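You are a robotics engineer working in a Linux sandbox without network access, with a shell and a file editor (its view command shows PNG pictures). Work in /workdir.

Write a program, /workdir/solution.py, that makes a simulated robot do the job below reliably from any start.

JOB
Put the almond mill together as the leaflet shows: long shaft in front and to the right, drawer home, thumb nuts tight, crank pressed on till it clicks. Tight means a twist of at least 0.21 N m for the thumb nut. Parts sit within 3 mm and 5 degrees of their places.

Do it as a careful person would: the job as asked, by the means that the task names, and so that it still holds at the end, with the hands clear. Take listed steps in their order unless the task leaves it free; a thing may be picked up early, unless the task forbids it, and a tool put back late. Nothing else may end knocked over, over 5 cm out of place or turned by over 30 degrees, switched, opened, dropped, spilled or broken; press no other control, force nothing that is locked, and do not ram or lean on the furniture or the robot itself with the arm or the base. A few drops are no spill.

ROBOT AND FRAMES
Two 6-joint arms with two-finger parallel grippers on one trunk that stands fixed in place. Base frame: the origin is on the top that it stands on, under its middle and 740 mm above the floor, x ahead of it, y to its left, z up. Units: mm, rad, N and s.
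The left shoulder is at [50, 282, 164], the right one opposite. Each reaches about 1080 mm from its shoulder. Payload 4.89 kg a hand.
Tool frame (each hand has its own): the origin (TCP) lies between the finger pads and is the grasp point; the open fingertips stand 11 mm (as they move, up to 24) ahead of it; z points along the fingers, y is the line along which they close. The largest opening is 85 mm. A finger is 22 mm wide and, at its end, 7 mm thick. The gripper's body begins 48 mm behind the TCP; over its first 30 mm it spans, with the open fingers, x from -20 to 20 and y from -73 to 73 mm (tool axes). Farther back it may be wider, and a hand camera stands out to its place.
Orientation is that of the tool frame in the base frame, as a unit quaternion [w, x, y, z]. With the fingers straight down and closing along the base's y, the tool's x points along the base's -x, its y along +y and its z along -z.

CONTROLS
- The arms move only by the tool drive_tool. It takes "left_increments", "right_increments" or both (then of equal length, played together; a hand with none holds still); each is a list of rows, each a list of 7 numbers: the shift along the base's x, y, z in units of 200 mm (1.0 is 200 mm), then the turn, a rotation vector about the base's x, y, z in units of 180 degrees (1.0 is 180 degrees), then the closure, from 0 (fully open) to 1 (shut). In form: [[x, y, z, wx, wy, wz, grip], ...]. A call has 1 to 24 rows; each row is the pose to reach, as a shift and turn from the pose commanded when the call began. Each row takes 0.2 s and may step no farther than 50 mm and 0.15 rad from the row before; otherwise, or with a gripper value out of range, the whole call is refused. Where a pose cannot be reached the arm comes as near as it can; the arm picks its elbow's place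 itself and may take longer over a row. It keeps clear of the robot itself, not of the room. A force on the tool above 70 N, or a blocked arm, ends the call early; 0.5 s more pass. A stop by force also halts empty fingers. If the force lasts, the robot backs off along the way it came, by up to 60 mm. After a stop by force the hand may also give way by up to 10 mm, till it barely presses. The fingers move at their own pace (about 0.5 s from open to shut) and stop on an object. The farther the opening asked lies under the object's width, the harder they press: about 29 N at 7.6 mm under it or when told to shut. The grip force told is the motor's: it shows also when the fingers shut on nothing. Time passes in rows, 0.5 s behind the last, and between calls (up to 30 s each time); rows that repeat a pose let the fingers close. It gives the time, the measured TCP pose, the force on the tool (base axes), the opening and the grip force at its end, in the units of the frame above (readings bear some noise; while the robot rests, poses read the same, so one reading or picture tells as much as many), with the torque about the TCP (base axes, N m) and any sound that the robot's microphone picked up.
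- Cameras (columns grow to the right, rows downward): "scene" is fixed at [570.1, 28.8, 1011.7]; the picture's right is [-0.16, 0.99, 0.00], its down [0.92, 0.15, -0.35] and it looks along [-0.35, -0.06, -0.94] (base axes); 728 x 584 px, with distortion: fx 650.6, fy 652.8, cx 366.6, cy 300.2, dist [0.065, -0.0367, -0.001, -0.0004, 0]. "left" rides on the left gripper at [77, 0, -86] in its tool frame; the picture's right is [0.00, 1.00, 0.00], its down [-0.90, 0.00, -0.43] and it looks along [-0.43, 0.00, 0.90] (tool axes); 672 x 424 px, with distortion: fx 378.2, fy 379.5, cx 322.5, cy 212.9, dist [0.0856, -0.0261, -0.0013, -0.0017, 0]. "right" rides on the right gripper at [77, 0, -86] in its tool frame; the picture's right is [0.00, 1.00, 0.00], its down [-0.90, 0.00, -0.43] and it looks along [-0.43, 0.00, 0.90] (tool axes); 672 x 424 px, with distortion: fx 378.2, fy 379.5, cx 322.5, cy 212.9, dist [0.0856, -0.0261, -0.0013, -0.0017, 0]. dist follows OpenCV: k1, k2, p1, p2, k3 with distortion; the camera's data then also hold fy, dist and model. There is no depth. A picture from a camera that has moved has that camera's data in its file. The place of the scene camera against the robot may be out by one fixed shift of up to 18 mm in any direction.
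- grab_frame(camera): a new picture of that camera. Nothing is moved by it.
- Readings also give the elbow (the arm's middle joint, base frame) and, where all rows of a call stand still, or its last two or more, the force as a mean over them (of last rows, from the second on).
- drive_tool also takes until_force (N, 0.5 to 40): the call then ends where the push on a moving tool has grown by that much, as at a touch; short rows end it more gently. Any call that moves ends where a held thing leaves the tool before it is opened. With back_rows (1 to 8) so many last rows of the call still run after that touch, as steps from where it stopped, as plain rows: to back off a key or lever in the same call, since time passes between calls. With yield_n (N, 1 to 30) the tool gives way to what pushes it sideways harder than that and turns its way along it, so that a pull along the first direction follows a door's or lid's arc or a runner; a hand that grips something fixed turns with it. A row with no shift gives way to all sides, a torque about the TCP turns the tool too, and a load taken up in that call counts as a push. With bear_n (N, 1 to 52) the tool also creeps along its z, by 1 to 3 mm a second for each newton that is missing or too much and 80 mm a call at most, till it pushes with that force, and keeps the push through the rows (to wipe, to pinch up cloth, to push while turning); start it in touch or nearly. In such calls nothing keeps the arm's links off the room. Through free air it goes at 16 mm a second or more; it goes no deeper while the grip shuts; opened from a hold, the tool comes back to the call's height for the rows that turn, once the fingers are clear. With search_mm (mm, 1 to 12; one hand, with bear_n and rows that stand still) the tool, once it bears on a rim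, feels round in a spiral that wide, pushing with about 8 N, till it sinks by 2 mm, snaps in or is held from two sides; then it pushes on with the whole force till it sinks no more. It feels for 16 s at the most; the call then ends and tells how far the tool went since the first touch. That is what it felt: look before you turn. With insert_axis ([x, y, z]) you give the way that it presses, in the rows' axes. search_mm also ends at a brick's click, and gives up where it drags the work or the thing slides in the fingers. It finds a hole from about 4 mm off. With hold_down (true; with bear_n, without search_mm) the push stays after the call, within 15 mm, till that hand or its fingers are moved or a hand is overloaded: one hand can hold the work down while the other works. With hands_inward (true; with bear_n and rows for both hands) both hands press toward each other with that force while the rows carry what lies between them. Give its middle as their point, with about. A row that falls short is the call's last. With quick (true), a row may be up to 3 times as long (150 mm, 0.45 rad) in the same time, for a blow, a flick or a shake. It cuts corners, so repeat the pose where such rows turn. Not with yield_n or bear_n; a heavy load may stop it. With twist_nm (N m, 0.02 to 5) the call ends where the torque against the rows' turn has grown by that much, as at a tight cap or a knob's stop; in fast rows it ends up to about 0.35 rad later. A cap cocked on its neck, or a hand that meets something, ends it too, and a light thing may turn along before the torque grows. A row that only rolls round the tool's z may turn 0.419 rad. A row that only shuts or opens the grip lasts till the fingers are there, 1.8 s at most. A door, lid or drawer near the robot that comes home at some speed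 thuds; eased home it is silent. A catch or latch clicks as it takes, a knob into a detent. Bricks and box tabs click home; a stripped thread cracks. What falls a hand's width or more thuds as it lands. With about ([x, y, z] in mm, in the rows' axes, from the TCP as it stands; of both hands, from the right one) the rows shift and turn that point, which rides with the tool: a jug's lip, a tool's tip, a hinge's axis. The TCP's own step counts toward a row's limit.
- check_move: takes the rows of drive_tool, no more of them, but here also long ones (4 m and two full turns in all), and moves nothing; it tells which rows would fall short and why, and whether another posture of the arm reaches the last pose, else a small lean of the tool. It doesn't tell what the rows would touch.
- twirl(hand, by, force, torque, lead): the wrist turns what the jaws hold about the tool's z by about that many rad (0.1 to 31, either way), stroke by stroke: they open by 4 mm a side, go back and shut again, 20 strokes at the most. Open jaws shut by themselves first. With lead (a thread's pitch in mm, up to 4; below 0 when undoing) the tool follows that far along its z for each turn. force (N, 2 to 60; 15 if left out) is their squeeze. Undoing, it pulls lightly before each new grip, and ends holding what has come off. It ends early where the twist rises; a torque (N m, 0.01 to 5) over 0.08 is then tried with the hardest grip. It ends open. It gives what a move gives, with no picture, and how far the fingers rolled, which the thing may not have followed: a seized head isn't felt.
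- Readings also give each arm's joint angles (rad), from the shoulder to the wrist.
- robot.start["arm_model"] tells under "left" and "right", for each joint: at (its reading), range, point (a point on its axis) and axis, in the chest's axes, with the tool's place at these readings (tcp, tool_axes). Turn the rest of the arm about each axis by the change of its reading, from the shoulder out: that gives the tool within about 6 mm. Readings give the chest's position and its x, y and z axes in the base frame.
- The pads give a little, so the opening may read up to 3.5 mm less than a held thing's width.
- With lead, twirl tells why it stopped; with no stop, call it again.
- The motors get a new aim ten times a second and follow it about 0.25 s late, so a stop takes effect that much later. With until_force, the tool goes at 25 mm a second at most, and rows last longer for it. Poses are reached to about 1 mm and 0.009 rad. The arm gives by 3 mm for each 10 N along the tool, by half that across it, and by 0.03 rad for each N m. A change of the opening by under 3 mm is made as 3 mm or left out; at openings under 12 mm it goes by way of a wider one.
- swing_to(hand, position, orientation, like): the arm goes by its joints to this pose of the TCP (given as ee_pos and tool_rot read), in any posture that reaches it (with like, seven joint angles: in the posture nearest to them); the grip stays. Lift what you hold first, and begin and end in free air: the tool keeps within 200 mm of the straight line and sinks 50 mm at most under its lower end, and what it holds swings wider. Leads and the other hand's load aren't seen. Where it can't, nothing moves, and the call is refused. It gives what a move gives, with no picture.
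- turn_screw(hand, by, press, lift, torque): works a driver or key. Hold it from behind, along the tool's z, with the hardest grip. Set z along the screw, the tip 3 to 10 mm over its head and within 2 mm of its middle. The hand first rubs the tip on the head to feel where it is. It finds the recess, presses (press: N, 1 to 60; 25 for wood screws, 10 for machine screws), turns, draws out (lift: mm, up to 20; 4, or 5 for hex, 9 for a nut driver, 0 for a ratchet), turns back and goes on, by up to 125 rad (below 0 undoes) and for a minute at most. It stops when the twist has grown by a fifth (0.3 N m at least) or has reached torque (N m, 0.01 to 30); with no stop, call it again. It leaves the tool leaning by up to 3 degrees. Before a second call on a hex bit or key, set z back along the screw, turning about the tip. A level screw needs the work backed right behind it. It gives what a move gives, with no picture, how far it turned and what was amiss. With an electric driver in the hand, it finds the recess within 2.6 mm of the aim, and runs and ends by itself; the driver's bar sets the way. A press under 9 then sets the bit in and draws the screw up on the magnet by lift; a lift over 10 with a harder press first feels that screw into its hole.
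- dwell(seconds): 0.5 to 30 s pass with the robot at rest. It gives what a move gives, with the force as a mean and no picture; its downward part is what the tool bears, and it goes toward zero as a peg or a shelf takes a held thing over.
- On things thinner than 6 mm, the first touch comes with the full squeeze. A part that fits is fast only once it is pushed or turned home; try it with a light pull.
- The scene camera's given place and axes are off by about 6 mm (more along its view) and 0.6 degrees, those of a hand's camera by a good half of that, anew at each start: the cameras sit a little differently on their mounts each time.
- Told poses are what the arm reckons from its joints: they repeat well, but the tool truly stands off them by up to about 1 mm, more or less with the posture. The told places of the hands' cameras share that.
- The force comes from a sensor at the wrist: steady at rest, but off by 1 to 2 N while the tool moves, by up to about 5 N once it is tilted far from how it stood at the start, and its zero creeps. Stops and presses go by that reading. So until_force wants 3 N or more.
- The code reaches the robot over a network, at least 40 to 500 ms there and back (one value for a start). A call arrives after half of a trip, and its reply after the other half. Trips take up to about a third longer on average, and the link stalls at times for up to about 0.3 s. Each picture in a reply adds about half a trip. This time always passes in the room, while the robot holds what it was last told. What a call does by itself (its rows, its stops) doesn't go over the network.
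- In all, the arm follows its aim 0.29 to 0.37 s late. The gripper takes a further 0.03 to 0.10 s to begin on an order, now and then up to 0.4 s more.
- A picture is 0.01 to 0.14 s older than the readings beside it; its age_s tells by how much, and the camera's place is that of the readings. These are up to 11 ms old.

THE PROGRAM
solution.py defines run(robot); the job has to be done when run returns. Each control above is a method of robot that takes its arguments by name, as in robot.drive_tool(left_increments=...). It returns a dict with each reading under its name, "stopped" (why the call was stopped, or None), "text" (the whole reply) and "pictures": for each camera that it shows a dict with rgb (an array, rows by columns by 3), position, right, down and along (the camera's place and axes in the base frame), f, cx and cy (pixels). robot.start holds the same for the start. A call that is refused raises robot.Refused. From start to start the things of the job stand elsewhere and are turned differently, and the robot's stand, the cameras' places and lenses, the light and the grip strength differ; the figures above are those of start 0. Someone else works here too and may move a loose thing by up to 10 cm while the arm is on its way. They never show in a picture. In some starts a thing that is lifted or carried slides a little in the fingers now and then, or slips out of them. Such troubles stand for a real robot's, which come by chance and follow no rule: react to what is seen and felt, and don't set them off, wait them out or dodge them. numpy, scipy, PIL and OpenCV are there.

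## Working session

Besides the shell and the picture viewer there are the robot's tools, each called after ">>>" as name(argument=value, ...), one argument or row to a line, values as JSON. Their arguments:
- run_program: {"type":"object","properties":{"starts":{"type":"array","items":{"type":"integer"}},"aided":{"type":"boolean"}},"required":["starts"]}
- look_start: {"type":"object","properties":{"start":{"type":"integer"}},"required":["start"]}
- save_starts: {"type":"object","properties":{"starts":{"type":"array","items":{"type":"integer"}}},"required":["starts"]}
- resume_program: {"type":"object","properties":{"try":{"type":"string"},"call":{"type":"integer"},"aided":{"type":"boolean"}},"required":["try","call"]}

Start 0 reads:
time_s: 0.0
left_ee_pos: [564.1, 249.3, 345.2]
left_tool_rot: [0.0, 0.0, 1.0, 0.0]
left_contact_force: [0.0, 0.0, 0.0]
left_wrist_torque: [0.0, 0.0, 0.0]
left_gripper_width: 85.0
left_finger_force: 0.1
left_joint angles: [0.072, 0.054, 0.0, 1.52, 1.574, 1.571, 0.072]
left_elbow: [82.1, 411.0, 588.0]
right_ee_pos: [520.7, -209.5, 382.8]
right_tool_rot: [0.0, 0.0, 1.0, 0.0]
right_contact_force: [0.0, 0.0, 0.0]
right_wrist_torque: [0.0, 0.0, 0.0]
right_gripper_width: 85.0
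right_finger_force: 0.1
right_joint angles: [0.161, -0.005, 0.0, 1.484, 1.48, 1.571, 0.162]
right_elbow: [56.9, -413.0, 589.1]
chest position: [0.1, -0.0, 164.0]
chest axes: [[1.0, -0.0002, 0.0], [0.0002, 1.0, 0.0], [0.0, 0.0, 1.0]]
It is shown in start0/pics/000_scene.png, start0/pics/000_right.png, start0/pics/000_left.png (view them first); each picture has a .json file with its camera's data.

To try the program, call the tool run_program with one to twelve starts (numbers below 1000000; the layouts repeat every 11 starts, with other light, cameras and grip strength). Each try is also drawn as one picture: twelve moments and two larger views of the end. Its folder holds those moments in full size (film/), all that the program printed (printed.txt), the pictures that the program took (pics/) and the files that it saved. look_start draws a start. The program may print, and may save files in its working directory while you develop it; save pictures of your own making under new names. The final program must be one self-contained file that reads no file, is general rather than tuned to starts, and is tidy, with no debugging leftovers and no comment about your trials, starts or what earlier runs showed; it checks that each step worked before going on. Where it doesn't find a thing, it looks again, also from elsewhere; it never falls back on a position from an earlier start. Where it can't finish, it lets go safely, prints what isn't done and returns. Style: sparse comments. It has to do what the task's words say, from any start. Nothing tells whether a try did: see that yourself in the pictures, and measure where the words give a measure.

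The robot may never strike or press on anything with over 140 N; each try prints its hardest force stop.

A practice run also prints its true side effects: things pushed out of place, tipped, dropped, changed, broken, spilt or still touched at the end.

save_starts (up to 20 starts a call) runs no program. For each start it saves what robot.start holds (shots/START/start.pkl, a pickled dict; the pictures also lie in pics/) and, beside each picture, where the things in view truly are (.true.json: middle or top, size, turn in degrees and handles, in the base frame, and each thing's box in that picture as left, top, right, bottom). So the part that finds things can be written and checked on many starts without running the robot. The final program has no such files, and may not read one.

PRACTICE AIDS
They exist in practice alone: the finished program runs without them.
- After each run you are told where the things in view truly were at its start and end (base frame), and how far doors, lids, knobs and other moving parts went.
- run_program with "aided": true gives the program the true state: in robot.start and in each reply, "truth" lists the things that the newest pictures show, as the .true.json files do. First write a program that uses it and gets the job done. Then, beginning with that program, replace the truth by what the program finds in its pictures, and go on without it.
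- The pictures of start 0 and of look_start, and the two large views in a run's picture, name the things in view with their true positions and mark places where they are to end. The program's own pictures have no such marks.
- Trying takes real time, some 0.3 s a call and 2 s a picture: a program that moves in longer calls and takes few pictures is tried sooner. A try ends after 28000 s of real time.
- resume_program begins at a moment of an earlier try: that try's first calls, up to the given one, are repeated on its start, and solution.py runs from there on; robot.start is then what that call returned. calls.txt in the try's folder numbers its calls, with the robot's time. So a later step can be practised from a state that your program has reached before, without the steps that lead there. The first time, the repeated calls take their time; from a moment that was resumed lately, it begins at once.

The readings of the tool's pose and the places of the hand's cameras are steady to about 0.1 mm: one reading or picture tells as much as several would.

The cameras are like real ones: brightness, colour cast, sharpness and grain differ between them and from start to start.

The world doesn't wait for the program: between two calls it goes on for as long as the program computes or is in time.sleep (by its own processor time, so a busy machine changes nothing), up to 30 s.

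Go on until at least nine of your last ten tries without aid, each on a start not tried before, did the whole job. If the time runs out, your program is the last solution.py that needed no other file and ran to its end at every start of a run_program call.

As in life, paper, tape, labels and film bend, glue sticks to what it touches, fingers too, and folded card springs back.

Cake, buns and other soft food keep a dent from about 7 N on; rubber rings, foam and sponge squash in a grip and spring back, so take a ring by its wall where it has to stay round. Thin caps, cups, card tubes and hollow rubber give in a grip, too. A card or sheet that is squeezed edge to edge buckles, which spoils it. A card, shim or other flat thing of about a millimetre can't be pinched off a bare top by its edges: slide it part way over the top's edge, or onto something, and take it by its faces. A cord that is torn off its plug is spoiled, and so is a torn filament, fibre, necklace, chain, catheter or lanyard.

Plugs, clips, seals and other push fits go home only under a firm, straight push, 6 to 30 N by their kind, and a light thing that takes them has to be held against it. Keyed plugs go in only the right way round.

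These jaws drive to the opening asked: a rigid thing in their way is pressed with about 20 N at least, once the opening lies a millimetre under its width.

```bash
cd /workdir; ls -laR . | head -50; cat start0/pics/*.json; nproc; free -g; python3 --version
```

```text
.:
total 16
drwxr-xr-x  4 agent agent 4096 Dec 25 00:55 .
drwxr-xr-x 22 root  root  4096 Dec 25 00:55 ..
drwxr-xr-x  2 agent agent 4096 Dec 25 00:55 pics
drwxr-xr-x  3 agent agent 4096 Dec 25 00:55 start0

./pics:
total 8
drwxr-xr-x 2 agent agent 4096 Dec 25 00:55 .
drwxr-xr-x 4 agent agent 4096 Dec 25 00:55 ..

./start0:
total 12
drwxr-xr-x 3 agent agent 4096 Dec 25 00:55 .
drwxr-xr-x 4 agent agent 4096 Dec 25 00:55 ..
drwxr-xr-x 2 agent agent 4096 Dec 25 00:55 pics

./start0/pics:
total 1200
drwxr-xr-x 2 agent agent   4096 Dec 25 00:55 .
drwxr-xr-x 3 agent agent   4096 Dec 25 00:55 ..
-rw-r--r-- 1 agent agent    267 Jan  1  1970 000_left.json
-rw-r--r-- 1 agent agent 347595 Jan  1  1970 000_left.png
-rw-r--r-- 1 agent agent    271 Jan  1  1970 000_right.json
-rw-r--r-- 1 agent agent 282200 Jan  1  1970 000_right.png
-rw-r--r-- 1 agent agent    273 Jan  1  1970 000_scene.json
-rw-r--r-- 1 agent agent 577179 Jan  1  1970 000_scene.png
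{"position": [486.8, 248.0, 431.5], "right": [0.0, 1.0, 0.0011], "down": [0.902, -0.0005, 0.4316], "along": [0.4316, 0.0009, -0.902], "f": 378.2, "cx": 322.5, "cy": 212.9, "fy": 379.5, "dist": [0.0856, -0.0261, -0.0013, -0.0017, 0], "model": "radial", "age_s": 0.027}{"position": [443.6, -209.7, 468.4], "right": [0.0006, 1.0, 0.001], "down": [0.9024, -0.001, 0.4309], "along": [0.4309, 0.0006, -0.9024], "f": 378.2, "cx": 322.5, "cy": 212.9, "fy": 379.5, "dist": [0.0856, -0.0261, -0.0013, -0.0017, 0], "model": "radial", "age_s": 0.035}{"position": [570.1, 28.8, 1011.7], "right": [-0.1578, 0.9875, 0.0], "down": [0.9238, 0.1477, -0.3531], "along": [-0.3487, -0.0557, -0.9356], "f": 650.6, "cx": 366.6, "cy": 300.2, "fy": 652.8, "dist": [0.065, -0.0367, -0.001, -0.0004, 0], "model": "radial", "age_s": 0.079}2
               total        used        free      shared  buff/cache   available
Mem:               3           0           3           0           0           3
Swap:              0           0           0
Python 3.13.15
```

View /workdir/start0/pics/000_scene.png

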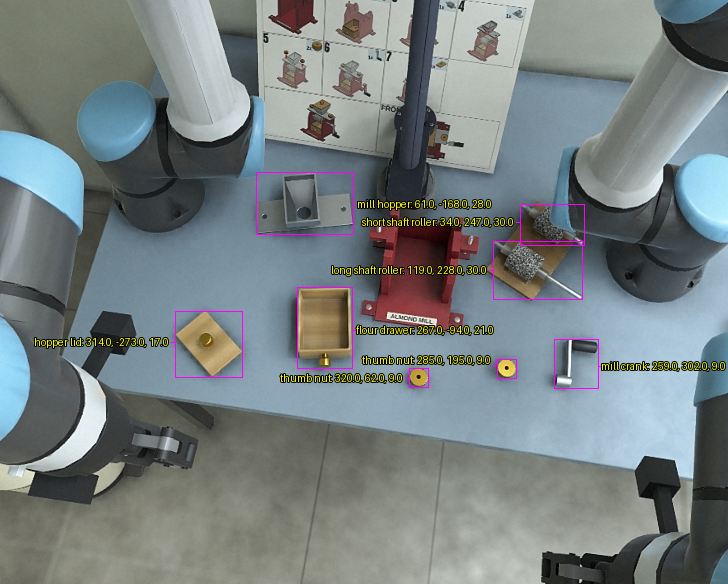

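View /workdir/start0/pics/000_right.png

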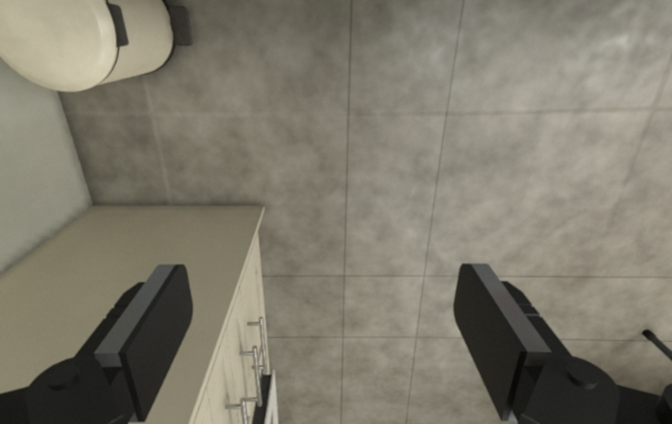

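View /workdir/start0/pics/000_left.png

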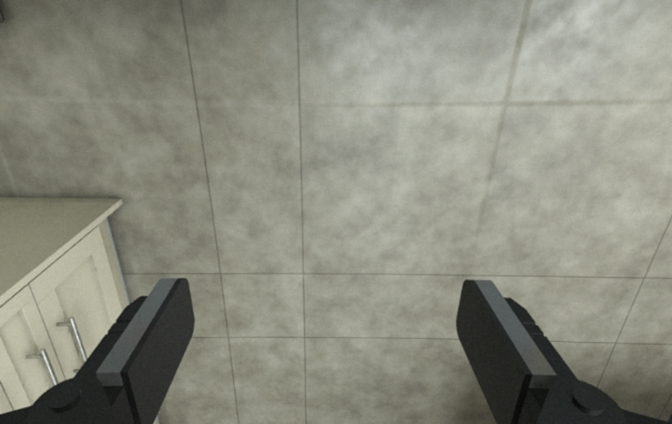

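>>> save_starts(
  starts=[0,1,2,3,4,5,6,7,8,9,10,11,12,13,14,15,16,17,18,19],
)

```text
shots/0: start.pkl, pics/000_scene.true.json, pics/000_right.true.json, pics/000_left.true.json
shots/1: start.pkl, pics/000_scene.true.json, pics/000_right.true.json, pics/000_left.true.json
shots/2: start.pkl, pics/000_scene.true.json, pics/000_right.true.json, pics/000_left.true.json
shots/3: start.pkl, pics/000_scene.true.json, pics/000_right.true.json, pics/000_left.true.json
shots/4: start.pkl, pics/000_scene.true.json, pics/000_right.true.json, pics/000_left.true.json
shots/5: start.pkl, pics/000_scene.true.json, pics/000_right.true.json, pics/000_left.true.json
shots/6: start.pkl, pics/000_scene.true.json, pics/000_right.true.json, pics/000_left.true.json
shots/7: start.pkl, pics/000_scene.true.json, pics/000_right.true.json, pics/000_left.true.json
shots/8: start.pkl, pics/000_scene.true.json, pics/000_right.true.json, pics/000_left.true.json
shots/9: start.pkl, pics/000_scene.true.json, pics/000_right.true.json, pics/000_left.true.json
shots/10: start.pkl, pics/000_scene.true.json, pics/000_right.true.json, pics/000_left.true.json
shots/11: start.pkl, pics/000_scene.true.json, pics/000_right.true.json, pics/000_left.true.json
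shots/12: start.pkl, pics/000_scene.true.json, pics/000_right.true.json, pics/000_left.true.json
shots/13: start.pkl, pics/000_scene.true.json, pics/000_right.true.json, pics/000_left.true.json
shots/14: start.pkl, pics/000_scene.true.json, pics/000_right.true.json, pics/000_left.true.json
shots/15: start.pkl, pics/000_scene.true.json, pics/000_right.true.json, pics/000_left.true.json
shots/16: start.pkl, pics/000_scene.true.json, pics/000_right.true.json, pics/000_left.true.json
shots/17: start.pkl, pics/000_scene.true.json, pics/000_right.true.json, pics/000_left.true.json
shots/18: start.pkl, pics/000_scene.true.json, pics/000_right.true.json, pics/000_left.true.json
shots/19: start.pkl, pics/000_scene.true.json, pics/000_right.true.json, pics/000_left.true.json
```

>>> look_start(
  start=1,
)

```text
time_s: 0.0
left_ee_pos: [489.2, 485.5, 396.5]
left_tool_rot: [-0.001, 0.001, 1.0, -0.001]
left_contact_force: [0.0, 0.0, 0.0]
left_wrist_torque: [0.0, 0.0, 0.0]
left_gripper_width: 85.0
left_finger_force: 0.1
left_joint angles: [-0.466, -0.176, 0.0, 1.602, 1.424, 1.569, -0.468]
left_elbow: [-2.9, 380.1, 582.1]
right_ee_pos: [472.8, -48.1, 388.5]
right_tool_rot: [-0.001, 0.001, 1.0, 0.0]
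right_contact_force: [0.0, 0.0, 0.0]
right_wrist_torque: [0.0, 0.0, 0.0]
right_gripper_width: 85.0
right_finger_force: 0.1
right_joint angles: [0.49, 0.119, 0.0, 1.339, 1.456, 1.571, 0.49]
right_elbow: [100.9, -390.1, 586.0]
chest position: [-0.2, -0.0, 164.1]
chest axes: [[1.0, 0.0, 0.0], [0.0, 1.0, 0.0], [0.0, 0.0, 1.0]]
pictures: runs/002_start1/pics/000_scene.png, runs/002_start1/pics/000_right.png, runs/002_start1/pics/000_left.png
```

```bash
cd /workdir; ls -R shots/0; cat shots/0/pics/000_scene.true.json; echo; python3 -c "
import pickle
d=pickle.load(open('shots/0/start.pkl','rb'))
for k,v in d.items():
    if k=='pictures':
        for c,p in v.items():
            print(c,{kk:(vv.shape if kk=='rgb' else vv) for kk,vv in p.items()})
    else: print(k,repr(v))
"; pip list 2>/dev/null
```

```text
shots/0:
pics
start.pkl

shots/0/pics:
000_left.json
000_left.png
000_left.true.json
000_right.json
000_right.png
000_right.true.json
000_scene.json
000_scene.png
000_scene.true.json
{"time_s": 0.0, "things": [{"name": "flour drawer", "centre": [267.0, -94.0, 21.0], "size": [82.0, 124.0, 42.0], "yaw": 100.0, "tilt": 0, "foot_top_z": [0.0, 42.0], "box": [297, 287, 352, 368]}, {"name": "short shaft roller", "centre": [34.0, 247.0, 30.0], "size": [44.0, 44.0, 116.0], "yaw": 153.0, "tilt": 90, "foot_top_z": [8.0, 52.0], "box": [520, 204, 584, 245]}, {"name": "long shaft roller", "centre": [119.0, 228.0, 30.0], "size": [44.0, 44.0, 162.0], "yaw": 167.0, "tilt": 90, "foot_top_z": [8.0, 52.0], "box": [493, 241, 582, 299]}, {"name": "mill hopper", "centre": [61.0, -168.0, 28.0], "size": [162.0, 90.0, 56.0], "yaw": 105.0, "tilt": 0, "foot_top_z": [0.0, 56.0], "box": [256, 172, 353, 234]}, {"name": "hopper lid", "centre": [314.0, -273.0, 17.0], "size": [60.0, 94.0, 34.0], "yaw":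 142.0, "tilt": 0, "foot_top_z": [0.0, 34.0], "box": [175, 311, 242, 377]}, {"name": "thumb nut", "centre": [320.0, 62.0, 9.0], "size": [28.0, 28.0, 17.0], "yaw": 126.0, "tilt": 0, "foot_top_z": [0.0, 17.0], "box": [409, 368, 428, 387]}, {"name": "thumb nut", "centre": [285.0, 195.0, 9.0], "size": [28.0, 28.0, 17.0], "yaw": 103.0, "tilt": 0, "foot_top_z": [0.0, 17.0], "box": [497, 359, 516, 378]}, {"name": "mill crank", "centre": [259.0, 302.0, 9.0], "size": [78.0, 18.0, 60.0], "yaw": -179.0, "tilt": 90, "foot_top_z": [0.0, 18.0], "box": [554, 339, 598, 388]}]}
stopped None
text 'time_s: 0.0\nleft_ee_pos: [564.1, 249.3, 345.2]\nleft_tool_rot: [0.0, 0.0, 1.0, 0.0]\nleft_contact_force: [0.0, 0.0, 0.0]\nleft_wrist_torque: [0.0, 0.0, 0.0]\nleft_gripper_width: 85.0\nleft_finger_force: 0.1\nleft_joint angles: [0.072, 0.054, 0.0, 1.52, 1.574, 1.571, 0.072]\nleft_elbow: [82.1, 411.0, 588.0]\nright_ee_pos: [520.7, -209.5, 382.8]\nright_tool_rot: [0.0, 0.0, 1.0, 0.0]\nright_contact_force: [0.0, 0.0, 0.0]\nright_wrist_torque: [0.0, 0.0, 0.0]\nright_gripper_width: 85.0\nright_finger_force: 0.1\nright_joint angles: [0.161, -0.005, 0.0, 1.484, 1.48, 1.571, 0.162]\nright_elbow: [56.9, -413.0, 589.1]\nchest position: [0.1, -0.0, 164.0]\nchest axes: [[1.0, -0.0002, 0.0], [0.0002, 1.0, 0.0], [0.0, 0.0, 1.0]]'
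time_s 0.0
left_ee_pos [564.1, 249.3, 345.2]
left_tool_rot [0.0, 0.0, 1.0, 0.0]
left_contact_force [0.0, 0.0, 0.0]
left_wrist_torque [0.0, 0.0, 0.0]
left_gripper_width 85.0
left_finger_force 0.1
left_joint angles [0.072, 0.054, 0.0, 1.52, 1.574, 1.571, 0.072]
left_elbow [82.1, 411.0, 588.0]
right_ee_pos [520.7, -209.5, 382.8]
right_tool_rot [0.0, 0.0, 1.0, 0.0]
right_contact_force [0.0, 0.0, 0.0]
right_wrist_torque [0.0, 0.0, 0.0]
right_gripper_width 85.0
right_finger_force 0.1
right_joint angles [0.161, -0.005, 0.0, 1.484, 1.48, 1.571, 0.162]
right_elbow [56.9, -413.0, 589.1]
chest position [0.1, -0.0, 164.0]
chest axes [[1.0, -0.0002, 0.0], [0.0002, 1.0, 0.0], [0.0, 0.0, 1.0]]
scene {'position': array([ 570.1,   28.8, 1011.7]), 'right': array([-0.1578,  0.9875,  0.    ]), 'down': array([ 0.9238,  0.1477, -0.3531]), 'along': array([-0.3487, -0.0557, -0.9356]), 'f': 650.6, 'cx': 366.6, 'cy': 300.2, 'fy': 652.8, 'dist': array([ 0.065 , -0.0367, -0.001 , -0.0004,  0.    ]), 'model': 'radial', 'age_s': 0.079, 'rgb': (584, 728, 3)}
right {'position': array([ 443.6, -209.7,  468.4]), 'right': array([6.e-04, 1.e+00, 1.e-03]), 'down': array([ 0.9024, -0.001 ,  0.4309]), 'along': array([ 4.309e-01,  6.000e-04, -9.024e-01]), 'f': 378.2, 'cx': 322.5, 'cy': 212.9, 'fy': 379.5, 'dist': array([ 0.0856, -0.0261, -0.0013, -0.0017,  0.    ]), 'model': 'radial', 'age_s': 0.035, 'rgb': (424, 672, 3)}
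left {'position': array([486.8, 248. , 431.5]), 'right': array([0.    , 1.    , 0.0011]), 'down': array([ 9.020e-01, -5.000e-04,  4.316e-01]), 'along': array([ 4.316e-01,  9.000e-04, -9.020e-01]), 'f': 378.2, 'cx': 322.5, 'cy': 212.9, 'fy': 379.5, 'dist': array([ 0.0856, -0.0261, -0.0013, -0.0017,  0.    ]), 'model': 'radial', 'age_s': 0.027, 'rgb': (424, 672, 3)}
arm_model {'left': {'at': [0.07156, 0.05358, 0.0, 1.52018, 1.57464, 1.57045, 0.07156], 'range': [[-2.96706, 2.96706], [-1.65806, 1.95477], [0.0, 0.0], [0.03491, 2.86234], [-1.15192, 4.76475], [-2.96706, 2.96706], [-3.05433, 3.05433]], 'point': [[60.0, 420.0, 0.0], [50.1, 282.4, 0.0], [50.1, 282.4, 0.0], [82.2, 411.4, 424.4], [473.2, 383.4, 423.3], [464.1, 256.7, 423.3], [564.0, 249.5, 323.3]], 'axis': [[0.0, 0.0, -1.0], [0.0715, 0.9974, 0.0], [0.0, 0.0, 0.0], [0.0715, 0.9974, 0.0], [-0.0715, -0.9974, 0.0], [0.9974, -0.0715, 0.0008], [-0.0008, 0.0003, 1.0]], 'slides': [False, False, False, False, False, False, False], 'tcp': [564.1, 249.5, 181.3], 'tool_axes': [[-1.0, 0.0, -0.0008], [0.0, 1.0, -0.0003], [0.0008, -0.0003, -1.0]]}, 'right': {'at': [0.16144, -0.00436, 0.0, 1.48405, 1.47969, 1.57115, 0.16197], 'range': [[-2.96706, 2.96706], [-1.65806, 1.95477], [0.0, 0.0], [0.03491, 2.86234], [-1.15192, 4.76475], [-2.96706, 2.96706], [-3.05433, 3.05433]], 'point': [[60.0, -420.0, 0.0], [37.8, -283.8, 0.0], [37.8, -283.8, 0.0], [57.0, -413.4, 425.0], [442.3, -350.7, 460.8], [421.9, -225.3, 460.8], [520.6, -209.3, 360.8]], 'axis': [[0.0, 0.0, 1.0], [-0.1607, 0.987, 0.0], [0.0, 0.0, 0.0], [-0.1607, 0.987, 0.0], [0.1607, -0.987, 0.0], [-0.987, -0.1607, -0.0002], [0.0002, -0.0003, -1.0]], 'slides': [False, False, False, False, False, False, False], 'tcp': [520.7, -209.3, 218.7], 'tool_axes': [[-1.0, 0.0006, -0.0002], [0.0006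, 1.0, -0.0003], [0.0002, -0.0003, -1.0]]}}
```

View /workdir/runs/002_start1/pics/000_scene.png

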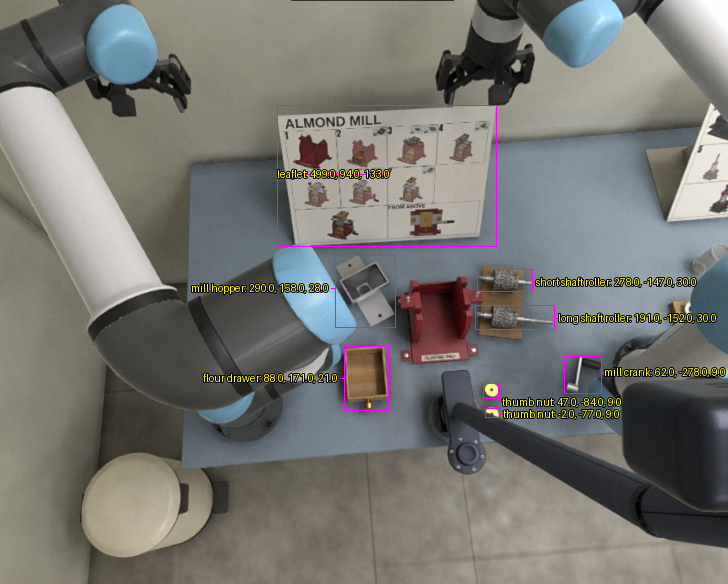

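```bash
cd /workdir; python3 -c "
import pickle, json, numpy as np
from PIL import Image, ImageDraw
ims=[]
for s in range(20):
    d=pickle.load(open(f'shots/{s}/start.pkl','rb'))
    p=d['pictures']['scene']
    im=Image.fromarray(p['rgb']); ImageDraw.Draw(im).text((5,5),str(s),fill=(255,0,0)); ims.append(im)
    print(s, p['rgb'].shape, p['position'], p['along'], p['right'], p['f'], d['left_ee_pos'], d['right_ee_pos'], d['arm_model']['left']['point'][0], d['arm_model']['right']['point'][0], d['chest position'], d['pictures']['left']['f'], d['pictures']['left']['rgb'].shape)
for k in range(5):
    W=Image.new('RGB',(1460,1170))
    for i in range(4):
        W.paste(ims[k*4+i],((i%2)*730,(i//2)*585))
    W.save(f'/tmp/m{k}.png')
for s in range(20):
    t=json.load(open(f'shots/{s}/pics/000_scene.true.json'))
    print(s)
    for x in t['things']: print('   ',x['name'],x['centre'],x['size'],x['yaw'],x['tilt'])
"
```

```text
0 (584, 728, 3) [ 570.1   28.8 1011.7] [-0.3487 -0.0557 -0.9356] [-0.1578  0.9875  0.    ] 650.6 [564.1, 249.3, 345.2] [520.7, -209.5, 382.8] [60.0, 420.0, 0.0] [60.0, -420.0, 0.0] [0.1, -0.0, 164.0] 378.2 (424, 672, 3)
1 (584, 728, 3) [-135.3  191.4 1157.2] [ 0.3397 -0.0278 -0.9401] [-0.0814 -0.9967  0.    ] 551.5 [489.2, 485.5, 396.5] [472.8, -48.1, 388.5] [60.0, 420.0, 0.0] [60.0, -420.0, 0.0] [-0.2, -0.0, 164.1] 378.2 (424, 672, 3)
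2 (584, 728, 3) [-120.   177.7 1068.7] [ 0.3386 -0.1794 -0.9237] [-0.4682 -0.8836  0.    ] 482.5 [473.4, 301.2, 349.3] [588.9, -225.9, 339.0] [60.0, 420.0, 0.0] [60.0, -420.0, 0.0] [-0.1, -0.1, 164.0] 378.2 (424, 672, 3)
3 (584, 728, 3) [ 462.7  -40.7 1006.6] [-0.2348  0.0389 -0.9713] [0.1633 0.9866 0.    ] 602.3 [529.7, 184.2, 307.7] [523.5, -201.3, 353.3] [60.0, 420.0, 0.0] [60.0, -420.0, 0.0] [0.1, -0.0, 164.0] 378.2 (424, 672, 3)
4 (584, 728, 3) [-113.4 -143.5 1074.9] [ 0.3468  0.0763 -0.9348] [ 0.215  -0.9766  0.    ] 461.5 [451.0, 334.0, 380.0] [513.1, -282.0, 272.6] [60.0, 420.0, 0.0] [60.0, -420.0, 0.0] [-0.0, 0.2, 164.1] 378.2 (424, 672, 3)
5 (584, 728, 3) [-154.9 -164.8 1096.3] [ 0.2487  0.2331 -0.9401] [ 0.6839 -0.7296  0.    ] 501.8 [532.3, 178.1, 350.0] [590.2, -268.2, 367.0] [60.0, 420.0, 0.0] [60.0, -420.0, 0.0] [0.1, -0.0, 164.2] 378.2 (424, 672, 3)
6 (584, 728, 3) [-97.1   3.4 814.9] [ 0.3468  0.0192 -0.9377] [ 0.0551 -0.9985  0.    ] 351.6 [532.9, 409.7, 328.3] [543.6, -135.9, 365.3] [60.0, 420.0, 0.0] [60.0, -420.0, 0.0] [0.2, -0.1, 164.1] 378.2 (424, 672, 3)
7 (584, 728, 3) [-123.1  191.8 1038.8] [ 0.3287 -0.0838 -0.9407] [-0.247 -0.969  0.   ] 465.7 [462.8, 317.2, 392.0] [549.7, -110.8, 329.9] [60.0, 420.0, 0.0] [60.0, -420.0, 0.0] [0.0, -0.1, 163.9] 378.2 (424, 672, 3)
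8 (584, 728, 3) [-96.9  -1.9 815. ] [ 0.3487 -0.01   -0.9372] [-0.0285 -0.9996  0.    ] 371.4 [502.2, 334.7, 366.0] [541.1, -149.0, 327.1] [60.0, 420.0, 0.0] [60.0, -420.0, 0.0] [-0.0, 0.1, 164.2] 378.2 (424, 672, 3)
9 (584, 728, 3) [ -22.5   13.5 1075.4] [ 0.2407  0.0246 -0.9703] [ 0.1017 -0.9948  0.    ] 499.2 [500.8, 253.0, 403.2] [530.8, -181.1, 372.6] [60.0, 420.0, 0.0] [60.0, -420.0, 0.0] [-0.1, 0.1, 164.1] 378.2 (424, 672, 3)
10 (584, 728, 3) [ -62.6  -32.3 1080. ] [ 0.2556  0.1702 -0.9517] [ 0.5543 -0.8323  0.    ] 490.4 [489.0, 275.3, 401.0] [460.6, -113.7, 403.9] [60.0, 420.0, 0.0] [60.0, -420.0, 0.0] [0.0, -0.0, 163.8] 378.2 (424, 672, 3)
11 (584, 728, 3) [ 468.   106.9 1039.6] [-0.3032 -0.1649 -0.9386] [-0.4778  0.8785  0.    ] 747.9 [520.3, 209.6, 395.5] [525.7, -196.5, 390.7] [60.0, 420.0, 0.0] [60.0, -420.0, 0.0] [-0.0, -0.1, 164.0] 378.2 (424, 672, 3)
12 (584, 728, 3) [-96.    9.  816.1] [ 0.3601  0.0508 -0.9315] [ 0.1397 -0.9902  0.    ] 376.4 [424.2, 433.8, 328.7] [557.7, -54.3, 333.2] [60.0, 420.0, 0.0] [60.0, -420.0, 0.0] [0.0, -0.0, 164.0] 378.2 (424, 672, 3)
13 (584, 728, 3) [ -83.2   63.4 1109.1] [ 0.2591 -0.0246 -0.9655] [-0.0946 -0.9955  0.    ] 532.8 [473.0, 302.1, 365.3] [449.6, -153.1, 401.1] [60.0, 420.0, 0.0] [60.0, -420.0, 0.0] [0.1, 0.0, 163.9] 378.2 (424, 672, 3)
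14 (584, 728, 3) [ 392.5  -55.9 1037.4] [-0.1526  0.0691 -0.9859] [0.4124 0.911  0.    ] 583.3 [590.2, 240.5, 318.2] [524.6, -198.8, 372.0] [60.0, 420.0, 0.0] [60.0, -420.0, 0.0] [0.0, -0.1, 164.1] 378.2 (424, 672, 3)
15 (584, 728, 3) [-86.6   2.2 822.4] [ 0.4478  0.0133 -0.894 ] [ 0.0297 -0.9996  0.    ] 338.3 [544.9, 447.3, 349.7] [513.3, -281.9, 350.0] [60.0, 420.0, 0.0] [60.0, -420.0, 0.0] [0.0, -0.1, 164.1] 378.2 (424, 672, 3)
16 (584, 728, 3) [ -29.2   30.7 1086.4] [ 0.1987 -0.0238 -0.9798] [-0.1187 -0.9929  0.    ] 452.2 [569.4, 226.2, 309.9] [511.7, -230.3, 376.2] [60.0, 420.0, 0.0] [60.0, -420.0, 0.0] [0.1, 0.1, 164.1] 378.2 (424, 672, 3)
17 (584, 728, 3) [-94.1  -1.6 816.8] [ 0.3748 -0.0084 -0.927 ] [-0.0225 -0.9997  0.    ] 327.9 [539.4, 288.7, 378.4] [551.7, -102.4, 306.8] [60.0, 420.0, 0.0] [60.0, -420.0, 0.0] [-0.1, 0.0, 164.0] 378.2 (424, 672, 3)
18 (584, 728, 3) [-152.9  260.3 1147.6] [ 0.3261 -0.0854 -0.9415] [-0.2534 -0.9674  0.    ] 557.2 [557.2, 475.0, 382.8] [466.4, -88.0, 369.4] [60.0, 420.0, 0.0] [60.0, -420.0, 0.0] [-0.0, -0.1, 163.9] 378.2 (424, 672, 3)
19 (584, 728, 3) [-83.7  -3.4 825. ] [ 0.4772 -0.0213 -0.8785] [-0.0447 -0.999   0.    ] 328.4 [541.0, 421.1, 401.8] [540.0, -153.0, 318.2] [60.0, 420.0, 0.0] [60.0, -420.0, 0.0] [-0.0, -0.0, 164.2] 378.2 (424, 672, 3)
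0
    flour drawer [267.0, -94.0, 21.0] [82.0, 124.0, 42.0] 100.0 0
    short shaft roller [34.0, 247.0, 30.0] [44.0, 44.0, 116.0] 153.0 90
    long shaft roller [119.0, 228.0, 30.0] [44.0, 44.0, 162.0] 167.0 90
    mill hopper [61.0, -168.0, 28.0] [162.0, 90.0, 56.0] 105.0 0
    hopper lid [314.0, -273.0, 17.0] [60.0, 94.0, 34.0] 142.0 0
    thumb nut [320.0, 62.0, 9.0] [28.0, 28.0, 17.0] 126.0 0
    thumb nut [285.0, 195.0, 9.0] [28.0, 28.0, 17.0] 103.0 0
    mill crank [259.0, 302.0, 9.0] [78.0, 18.0, 60.0] -179.0 90
1
    flour drawer [88.0, 171.0, 21.0] [82.0, 124.0, 42.0] -90.0 0
    short shaft roller [278.0, -147.0, 30.0] [44.0, 44.0, 116.0] -10.0 90
    long shaft roller [191.0, -152.0, 30.0] [44.0, 44.0, 162.0] 4.0 90
    mill hopper [290.0, 158.0, 28.0] [162.0, 90.0, 56.0] -155.0 0
    thumb nut [-2.0, -77.0, 9.0] [28.0, 28.0, 17.0] -88.0 0
    thumb nut [47.0, -84.0, 9.0] [28.0, 28.0, 17.0] -101.0 0
    mill crank [62.0, -278.0, 9.0] [78.0, 18.0, 60.0] -21.0 90
    leaflet [499.0, 94.0, 133.0] [420.0, 193.0, 265.0] -91.0 0
2
    flour drawer [34.0, 133.0, 21.0] [82.0, 124.0, 42.0] -97.0 0
    short shaft roller [322.0, -226.0, 30.0] [44.0, 44.0, 116.0] 6.0 90
    long shaft roller [241.0, -257.0, 30.0] [44.0, 44.0, 162.0] 21.0 90
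    mill hopper [288.0, 217.0, 28.0] [162.0, 90.0, 56.0] -125.0 0
    thumb nut [173.0, -90.0, 9.0] [28.0, 28.0, 17.0] -73.0 0
    thumb nut [3.0, -131.0, 9.0] [28.0, 28.0, 17.0] -32.0 0
    mill crank [60.0, -288.0, 9.0] [78.0, 18.0, 60.0] -28.0 90
    leaflet [502.0, 28.0, 133.0] [420.0, 193.0, 265.0] -85.0 0
3
    flour drawer [315.0, -81.0, 21.0] [82.0, 124.0, 42.0] 80.0 0
    short shaft roller [61.0, 232.0, 30.0] [44.0, 44.0, 116.0] 171.0 90
    long shaft roller [148.0, 241.0, 30.0] [44.0, 44.0, 162.0] -174.0 90
    mill hopper [41.0, -168.0, 28.0] [162.0, 90.0, 56.0] 104.0 0
    hopper lid [243.0, -233.0, 17.0] [60.0, 94.0, 34.0] -13.0 0
    thumb nut [187.0, -78.0, 9.0] [28.0, 28.0, 17.0] 29.0 0
    thumb nut [300.0, 84.0, 9.0] [28.0, 28.0, 17.0] -28.0 0
    mill crank [316.0, 263.0, 9.0] [78.0, 18.0, 60.0] 167.0 90
4
    flour drawer [45.0, 130.0, 21.0] [82.0, 124.0, 42.0] -60.0 0
    short shaft roller [250.0, -199.0, 30.0] [44.0, 44.0, 116.0] 2.0 90
    long shaft roller [166.0, -224.0, 30.0] [44.0, 44.0, 162.0] 17.0 90
    mill hopper [226.0, 232.0, 28.0] [162.0, 90.0, 56.0] -116.0 0
    hopper lid [23.0, 293.0, 17.0] [60.0, 94.0, 34.0] -127.0 0
    thumb nut [91.0, -115.0, 9.0] [28.0, 28.0, 17.0] -64.0 0
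    thumb nut [37.0, -125.0, 9.0] [28.0, 28.0, 17.0] -57.0 0
    mill crank [19.0, -271.0, 9.0] [78.0, 18.0, 60.0] -30.0 90
    leaflet [440.0, 22.0, 133.0] [420.0, 193.0, 265.0] -96.0 0
    roller rest [208.0, -200.0, 7.0] [90.0, 160.0, 13.0] -89.0 0
5
    flour drawer [239.0, 114.0, 21.0] [82.0, 124.0, 42.0] -14.0 0
    short shaft roller [309.0, -210.0, 30.0] [44.0, 44.0, 116.0] 5.0 90
    long shaft roller [226.0, -238.0, 30.0] [44.0, 44.0, 162.0] 19.0 90
    mill hopper [261.0, 325.0, 28.0] [162.0, 90.0, 56.0] 65.0 0
    hopper lid [17.0, 255.0, 17.0] [60.0, 94.0, 34.0] -5.0 0
    thumb nut [128.0, -162.0, 9.0] [28.0, 28.0, 17.0] -61.0 0
    thumb nut [14.0, -177.0, 9.0] [28.0, 28.0, 17.0] -88.0 0
    leaflet [507.0, -31.0, 133.0] [420.0, 193.0, 265.0] -88.0 0
6
    flour drawer [34.0, 127.0, 21.0] [82.0, 124.0, 42.0] -92.0 0
    short shaft roller [271.0, -194.0, 30.0] [44.0, 44.0, 116.0] -3.0 90
    long shaft roller [185.0, -211.0, 30.0] [44.0, 44.0, 162.0] 12.0 90
    mill hopper [341.0, 305.0, 28.0] [162.0, 90.0, 56.0] 138.0 0
    hopper lid [84.0, 261.0, 17.0] [60.0, 94.0, 34.0] 86.0 0
    thumb nut [164.0, -49.0, 9.0] [28.0, 28.0, 17.0] -115.0 0
    thumb nut [80.0, -150.0, 9.0] [28.0, 28.0, 17.0] -122.0 0
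    mill crank [66.0, -246.0, 9.0] [78.0, 18.0, 60.0] 1.0 90
    leaflet [449.0, -38.0, 133.0] [420.0, 193.0, 265.0] -92.0 0
7
    flour drawer [61.0, 141.0, 21.0] [82.0, 124.0, 42.0] -58.0 0
    short shaft roller [311.0, -146.0, 30.0] [44.0, 44.0, 116.0] -10.0 90
    long shaft roller [224.0, -153.0, 30.0] [44.0, 44.0, 162.0] 5.0 90
    mill hopper [281.0, 166.0, 28.0] [162.0, 90.0, 56.0] -63.0 0
    thumb nut [52.0, -66.0, 9.0] [28.0, 28.0, 17.0] 72.0 0
    thumb nut [116.0, -118.0, 9.0] [28.0, 28.0, 17.0] 142.0 0
    mill crank [125.0, -297.0, 9.0] [78.0, 18.0, 60.0] 13.0 90
    leaflet [498.0, -49.0, 133.0] [420.0, 193.0, 265.0] -85.0 0
    roller rest [270.0, -138.0, 7.0] [90.0, 160.0, 13.0] -101.0 0
8
    flour drawer [110.0, 135.0, 21.0] [82.0, 124.0, 42.0] -79.0 0
    short shaft roller [332.0, -192.0, 30.0] [44.0, 44.0, 116.0] -2.0 90
    long shaft roller [247.0, -210.0, 30.0] [44.0, 44.0, 162.0] 13.0 90
    mill hopper [274.0, 242.0, 28.0] [162.0, 90.0, 56.0] 84.0 0
    hopper lid [100.0, 297.0, 17.0] [60.0, 94.0, 34.0] 31.0 0
    thumb nut [147.0, -224.0, 9.0] [28.0, 28.0, 17.0] -22.0 0
    thumb nut [103.0, -103.0, 9.0] [28.0, 28.0, 17.0] 102.0 0
    mill crank [140.0, -305.0, 9.0] [78.0, 18.0, 60.0] -26.0 90
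    leaflet [515.0, 70.0, 133.0] [420.0, 193.0, 265.0] -91.0 0
    roller rest [290.0, -189.0, 7.0] [90.0, 160.0, 13.0] -93.0 0
9
    flour drawer [48.0, 173.0, 21.0] [82.0, 124.0, 42.0] -93.0 0
    short shaft roller [310.0, -240.0, 30.0] [44.0, 44.0, 116.0] -7.0 90
    long shaft roller [224.0, -251.0, 30.0] [44.0, 44.0, 162.0] 8.0 90
    mill hopper [297.0, 191.0, 28.0] [162.0, 90.0, 56.0] 61.0 0
    hopper lid [124.0, 294.0, 17.0] [60.0, 94.0, 34.0] 168.0 0
    thumb nut [130.0, -172.0, 9.0] [28.0, 28.0, 17.0] 19.0 0
    thumb nut [186.0, -133.0, 9.0] [28.0, 28.0, 17.0] -78.0 0
    mill crank [84.0, -274.0, 9.0] [78.0, 18.0, 60.0] -4.0 90
    leaflet [499.0, 14.0, 133.0] [420.0, 193.0, 265.0] -87.0 0
10
    flour drawer [63.0, 124.0, 21.0] [82.0, 124.0, 42.0] -67.0 0
    short shaft roller [309.0, -141.0, 30.0] [44.0, 44.0, 116.0] -5.0 90
    long shaft roller [223.0, -154.0, 30.0] [44.0, 44.0, 162.0] 9.0 90
    mill hopper [300.0, 169.0, 28.0] [162.0, 90.0, 56.0] 141.0 0
    hopper lid [114.0, 271.0, 17.0] [60.0, 94.0, 34.0] -148.0 0
    thumb nut [52.0, -61.0, 9.0] [28.0, 28.0, 17.0] -99.0 0
    thumb nut [118.0, -121.0, 9.0] [28.0, 28.0, 17.0] -77.0 0
    mill crank [74.0, -263.0, 9.0] [78.0, 18.0, 60.0] -29.0 90
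    leaflet [527.0, 53.0, 133.0] [420.0, 193.0, 265.0] -89.0 0
    roller rest [267.0, -136.0, 7.0] [90.0, 160.0, 13.0] -96.0 0
11
    flour drawer [267.0, -94.0, 21.0] [82.0, 124.0, 42.0] 100.0 0
    short shaft roller [34.0, 247.0, 30.0] [44.0, 44.0, 116.0] 153.0 90
    long shaft roller [119.0, 228.0, 30.0] [44.0, 44.0, 162.0] 167.0 90
    mill hopper [61.0, -168.0, 28.0] [162.0, 90.0, 56.0] 105.0 0
    hopper lid [314.0, -273.0, 17.0] [60.0, 94.0, 34.0] 142.0 0
    thumb nut [320.0, 62.0, 9.0] [28.0, 28.0, 17.0] 126.0 0
    thumb nut [285.0, 195.0, 9.0] [28.0, 28.0, 17.0] 103.0 0
    mill crank [259.0, 302.0, 9.0] [78.0, 18.0, 60.0] -179.0 90
12
    flour drawer [88.0, 171.0, 21.0] [82.0, 124.0, 42.0] -90.0 0
    short shaft roller [278.0, -147.0, 30.0] [44.0, 44.0, 116.0] -10.0 90
    long shaft roller [191.0, -152.0, 30.0] [44.0, 44.0, 162.0] 4.0 90
    mill hopper [290.0, 158.0, 28.0] [162.0, 90.0, 56.0] -155.0 0
    hopper lid [216.0, 338.0, 17.0] [60.0, 94.0, 34.0] -122.0 0
    thumb nut [-2.0, -77.0, 9.0] [28.0, 28.0, 17.0] -88.0 0
    thumb nut [47.0, -84.0, 9.0] [28.0, 28.0, 17.0] -101.0 0
    mill crank [62.0, -278.0, 9.0] [78.0, 18.0, 60.0] -21.0 90
    leaflet [499.0, 94.0, 133.0] [420.0, 193.0, 265.0] -91.0 0
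13
    flour drawer [34.0, 133.0, 21.0] [82.0, 124.0, 42.0] -97.0 0
    short shaft roller [322.0, -226.0, 30.0] [44.0, 44.0, 116.0] 6.0 90
    long shaft roller [241.0, -257.0, 30.0] [44.0, 44.0, 162.0] 21.0 90
    mill hopper [288.0, 217.0, 28.0] [162.0, 90.0, 56.0] -125.0 0
    hopper lid [128.0, 292.0, 17.0] [60.0, 94.0, 34.0] 161.0 0
    thumb nut [173.0, -90.0, 9.0] [28.0, 28.0, 17.0] -73.0 0
    thumb nut [3.0, -131.0, 9.0] [28.0, 28.0, 17.0] -32.0 0
    mill crank [60.0, -288.0, 9.0] [78.0, 18.0, 60.0] -28.0 90
    leaflet [502.0, 28.0, 133.0] [420.0, 193.0, 265.0] -85.0 0
    roller rest [281.0, -230.0, 7.0] [90.0, 160.0, 13.0] -85.0 0
14
    flour drawer [315.0, -81.0, 21.0] [82.0, 124.0, 42.0] 80.0 0
    short shaft roller [61.0, 232.0, 30.0] [44.0, 44.0, 116.0] 171.0 90
    long shaft roller [148.0, 241.0, 30.0] [44.0, 44.0, 162.0] -174.0 90
    mill hopper [41.0, -168.0, 28.0] [162.0, 90.0, 56.0] 104.0 0
    hopper lid [243.0, -233.0, 17.0] [60.0, 94.0, 34.0] -13.0 0
    thumb nut [187.0, -78.0, 9.0] [28.0, 28.0, 17.0] 29.0 0
    thumb nut [300.0, 84.0, 9.0] [28.0, 28.0, 17.0] -28.0 0
    mill crank [316.0, 263.0, 9.0] [78.0, 18.0, 60.0] 167.0 90
15
    flour drawer [45.0, 130.0, 21.0] [82.0, 124.0, 42.0] -60.0 0
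    short shaft roller [250.0, -199.0, 30.0] [44.0, 44.0, 116.0] 2.0 90
    long shaft roller [166.0, -224.0, 30.0] [44.0, 44.0, 162.0] 17.0 90
    mill hopper [226.0, 232.0, 28.0] [162.0, 90.0, 56.0] -116.0 0
    hopper lid [23.0, 293.0, 17.0] [60.0, 94.0, 34.0] -127.0 0
    thumb nut [91.0, -115.0, 9.0] [28.0, 28.0, 17.0] -64.0 0
    thumb nut [37.0, -125.0, 9.0] [28.0, 28.0, 17.0] -57.0 0
    mill crank [19.0, -271.0, 9.0] [78.0, 18.0, 60.0] -30.0 90
    leaflet [440.0, 22.0, 133.0] [420.0, 193.0, 265.0] -96.0 0
16
    flour drawer [239.0, 114.0, 21.0] [82.0, 124.0, 42.0] -14.0 0
    short shaft roller [309.0, -210.0, 30.0] [44.0, 44.0, 116.0] 5.0 90
    long shaft roller [226.0, -238.0, 30.0] [44.0, 44.0, 162.0] 19.0 90
    mill hopper [261.0, 325.0, 28.0] [162.0, 90.0, 56.0] 65.0 0
    hopper lid [17.0, 255.0, 17.0] [60.0, 94.0, 34.0] -5.0 0
    thumb nut [128.0, -162.0, 9.0] [28.0, 28.0, 17.0] -61.0 0
    thumb nut [14.0, -177.0, 9.0] [28.0, 28.0, 17.0] -88.0 0
    leaflet [507.0, -31.0, 133.0] [420.0, 193.0, 265.0] -88.0 0
    roller rest [267.0, -213.0, 7.0] [90.0, 160.0, 13.0] -87.0 0
17
    flour drawer [34.0, 127.0, 21.0] [82.0, 124.0, 42.0] -92.0 0
    short shaft roller [271.0, -194.0, 30.0] [44.0, 44.0, 116.0] -3.0 90
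    long shaft roller [185.0, -211.0, 30.0] [44.0, 44.0, 162.0] 12.0 90
    mill hopper [341.0, 305.0, 28.0] [162.0, 90.0, 56.0] 138.0 0
    hopper lid [83.0, 261.0, 17.0] [60.0, 94.0, 34.0] 86.0 0
    thumb nut [164.0, -49.0, 9.0] [28.0, 28.0, 17.0] -115.0 0
    thumb nut [80.0, -150.0, 9.0] [28.0, 28.0, 17.0] -122.0 0
    mill crank [66.0, -246.0, 9.0] [78.0, 18.0, 60.0] 1.0 90
    leaflet [449.0, -38.0, 133.0] [420.0, 193.0, 265.0] -92.0 0
18
    flour drawer [61.0, 141.0, 21.0] [82.0, 124.0, 42.0] -58.0 0
    short shaft roller [311.0, -146.0, 30.0] [44.0, 44.0, 116.0] -10.0 90
    long shaft roller [224.0, -153.0, 30.0] [44.0, 44.0, 162.0] 5.0 90
    mill hopper [281.0, 166.0, 28.0] [162.0, 90.0, 56.0] -63.0 0
    hopper lid [44.0, 260.0, 17.0] [60.0, 94.0, 34.0] 97.0 0
    thumb nut [52.0, -66.0, 9.0] [28.0, 28.0, 17.0] 72.0 0
    thumb nut [116.0, -118.0, 9.0] [28.0, 28.0, 17.0] 142.0 0
    mill crank [125.0, -297.0, 9.0] [78.0, 18.0, 60.0] 13.0 90
    leaflet [498.0, -49.0, 133.0] [420.0, 193.0, 265.0] -85.0 0
    roller rest [270.0, -138.0, 7.0] [90.0, 160.0, 13.0] -101.0 0
19
    flour drawer [110.0, 135.0, 21.0] [82.0, 124.0, 42.0] -79.0 0
    short shaft roller [332.0, -192.0, 30.0] [44.0, 44.0, 116.0] -2.0 90
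    long shaft roller [247.0, -210.0, 30.0] [44.0, 44.0, 162.0] 13.0 90
    mill hopper [274.0, 242.0, 28.0] [162.0, 90.0, 56.0] 84.0 0
    hopper lid [100.0, 297.0, 17.0] [60.0, 94.0, 34.0] 31.0 0
    thumb nut [147.0, -224.0, 9.0] [28.0, 28.0, 17.0] -22.0 0
    thumb nut [103.0, -103.0, 9.0] [28.0, 28.0, 17.0] 102.0 0
    mill crank [140.0, -305.0, 9.0] [78.0, 18.0, 60.0] -26.0 90
    leaflet [515.0, 70.0, 133.0] [420.0, 193.0, 265.0] -91.0 0
    roller rest [290.0, -189.0, 7.0] [90.0, 160.0, 13.0] -93.0 0
```

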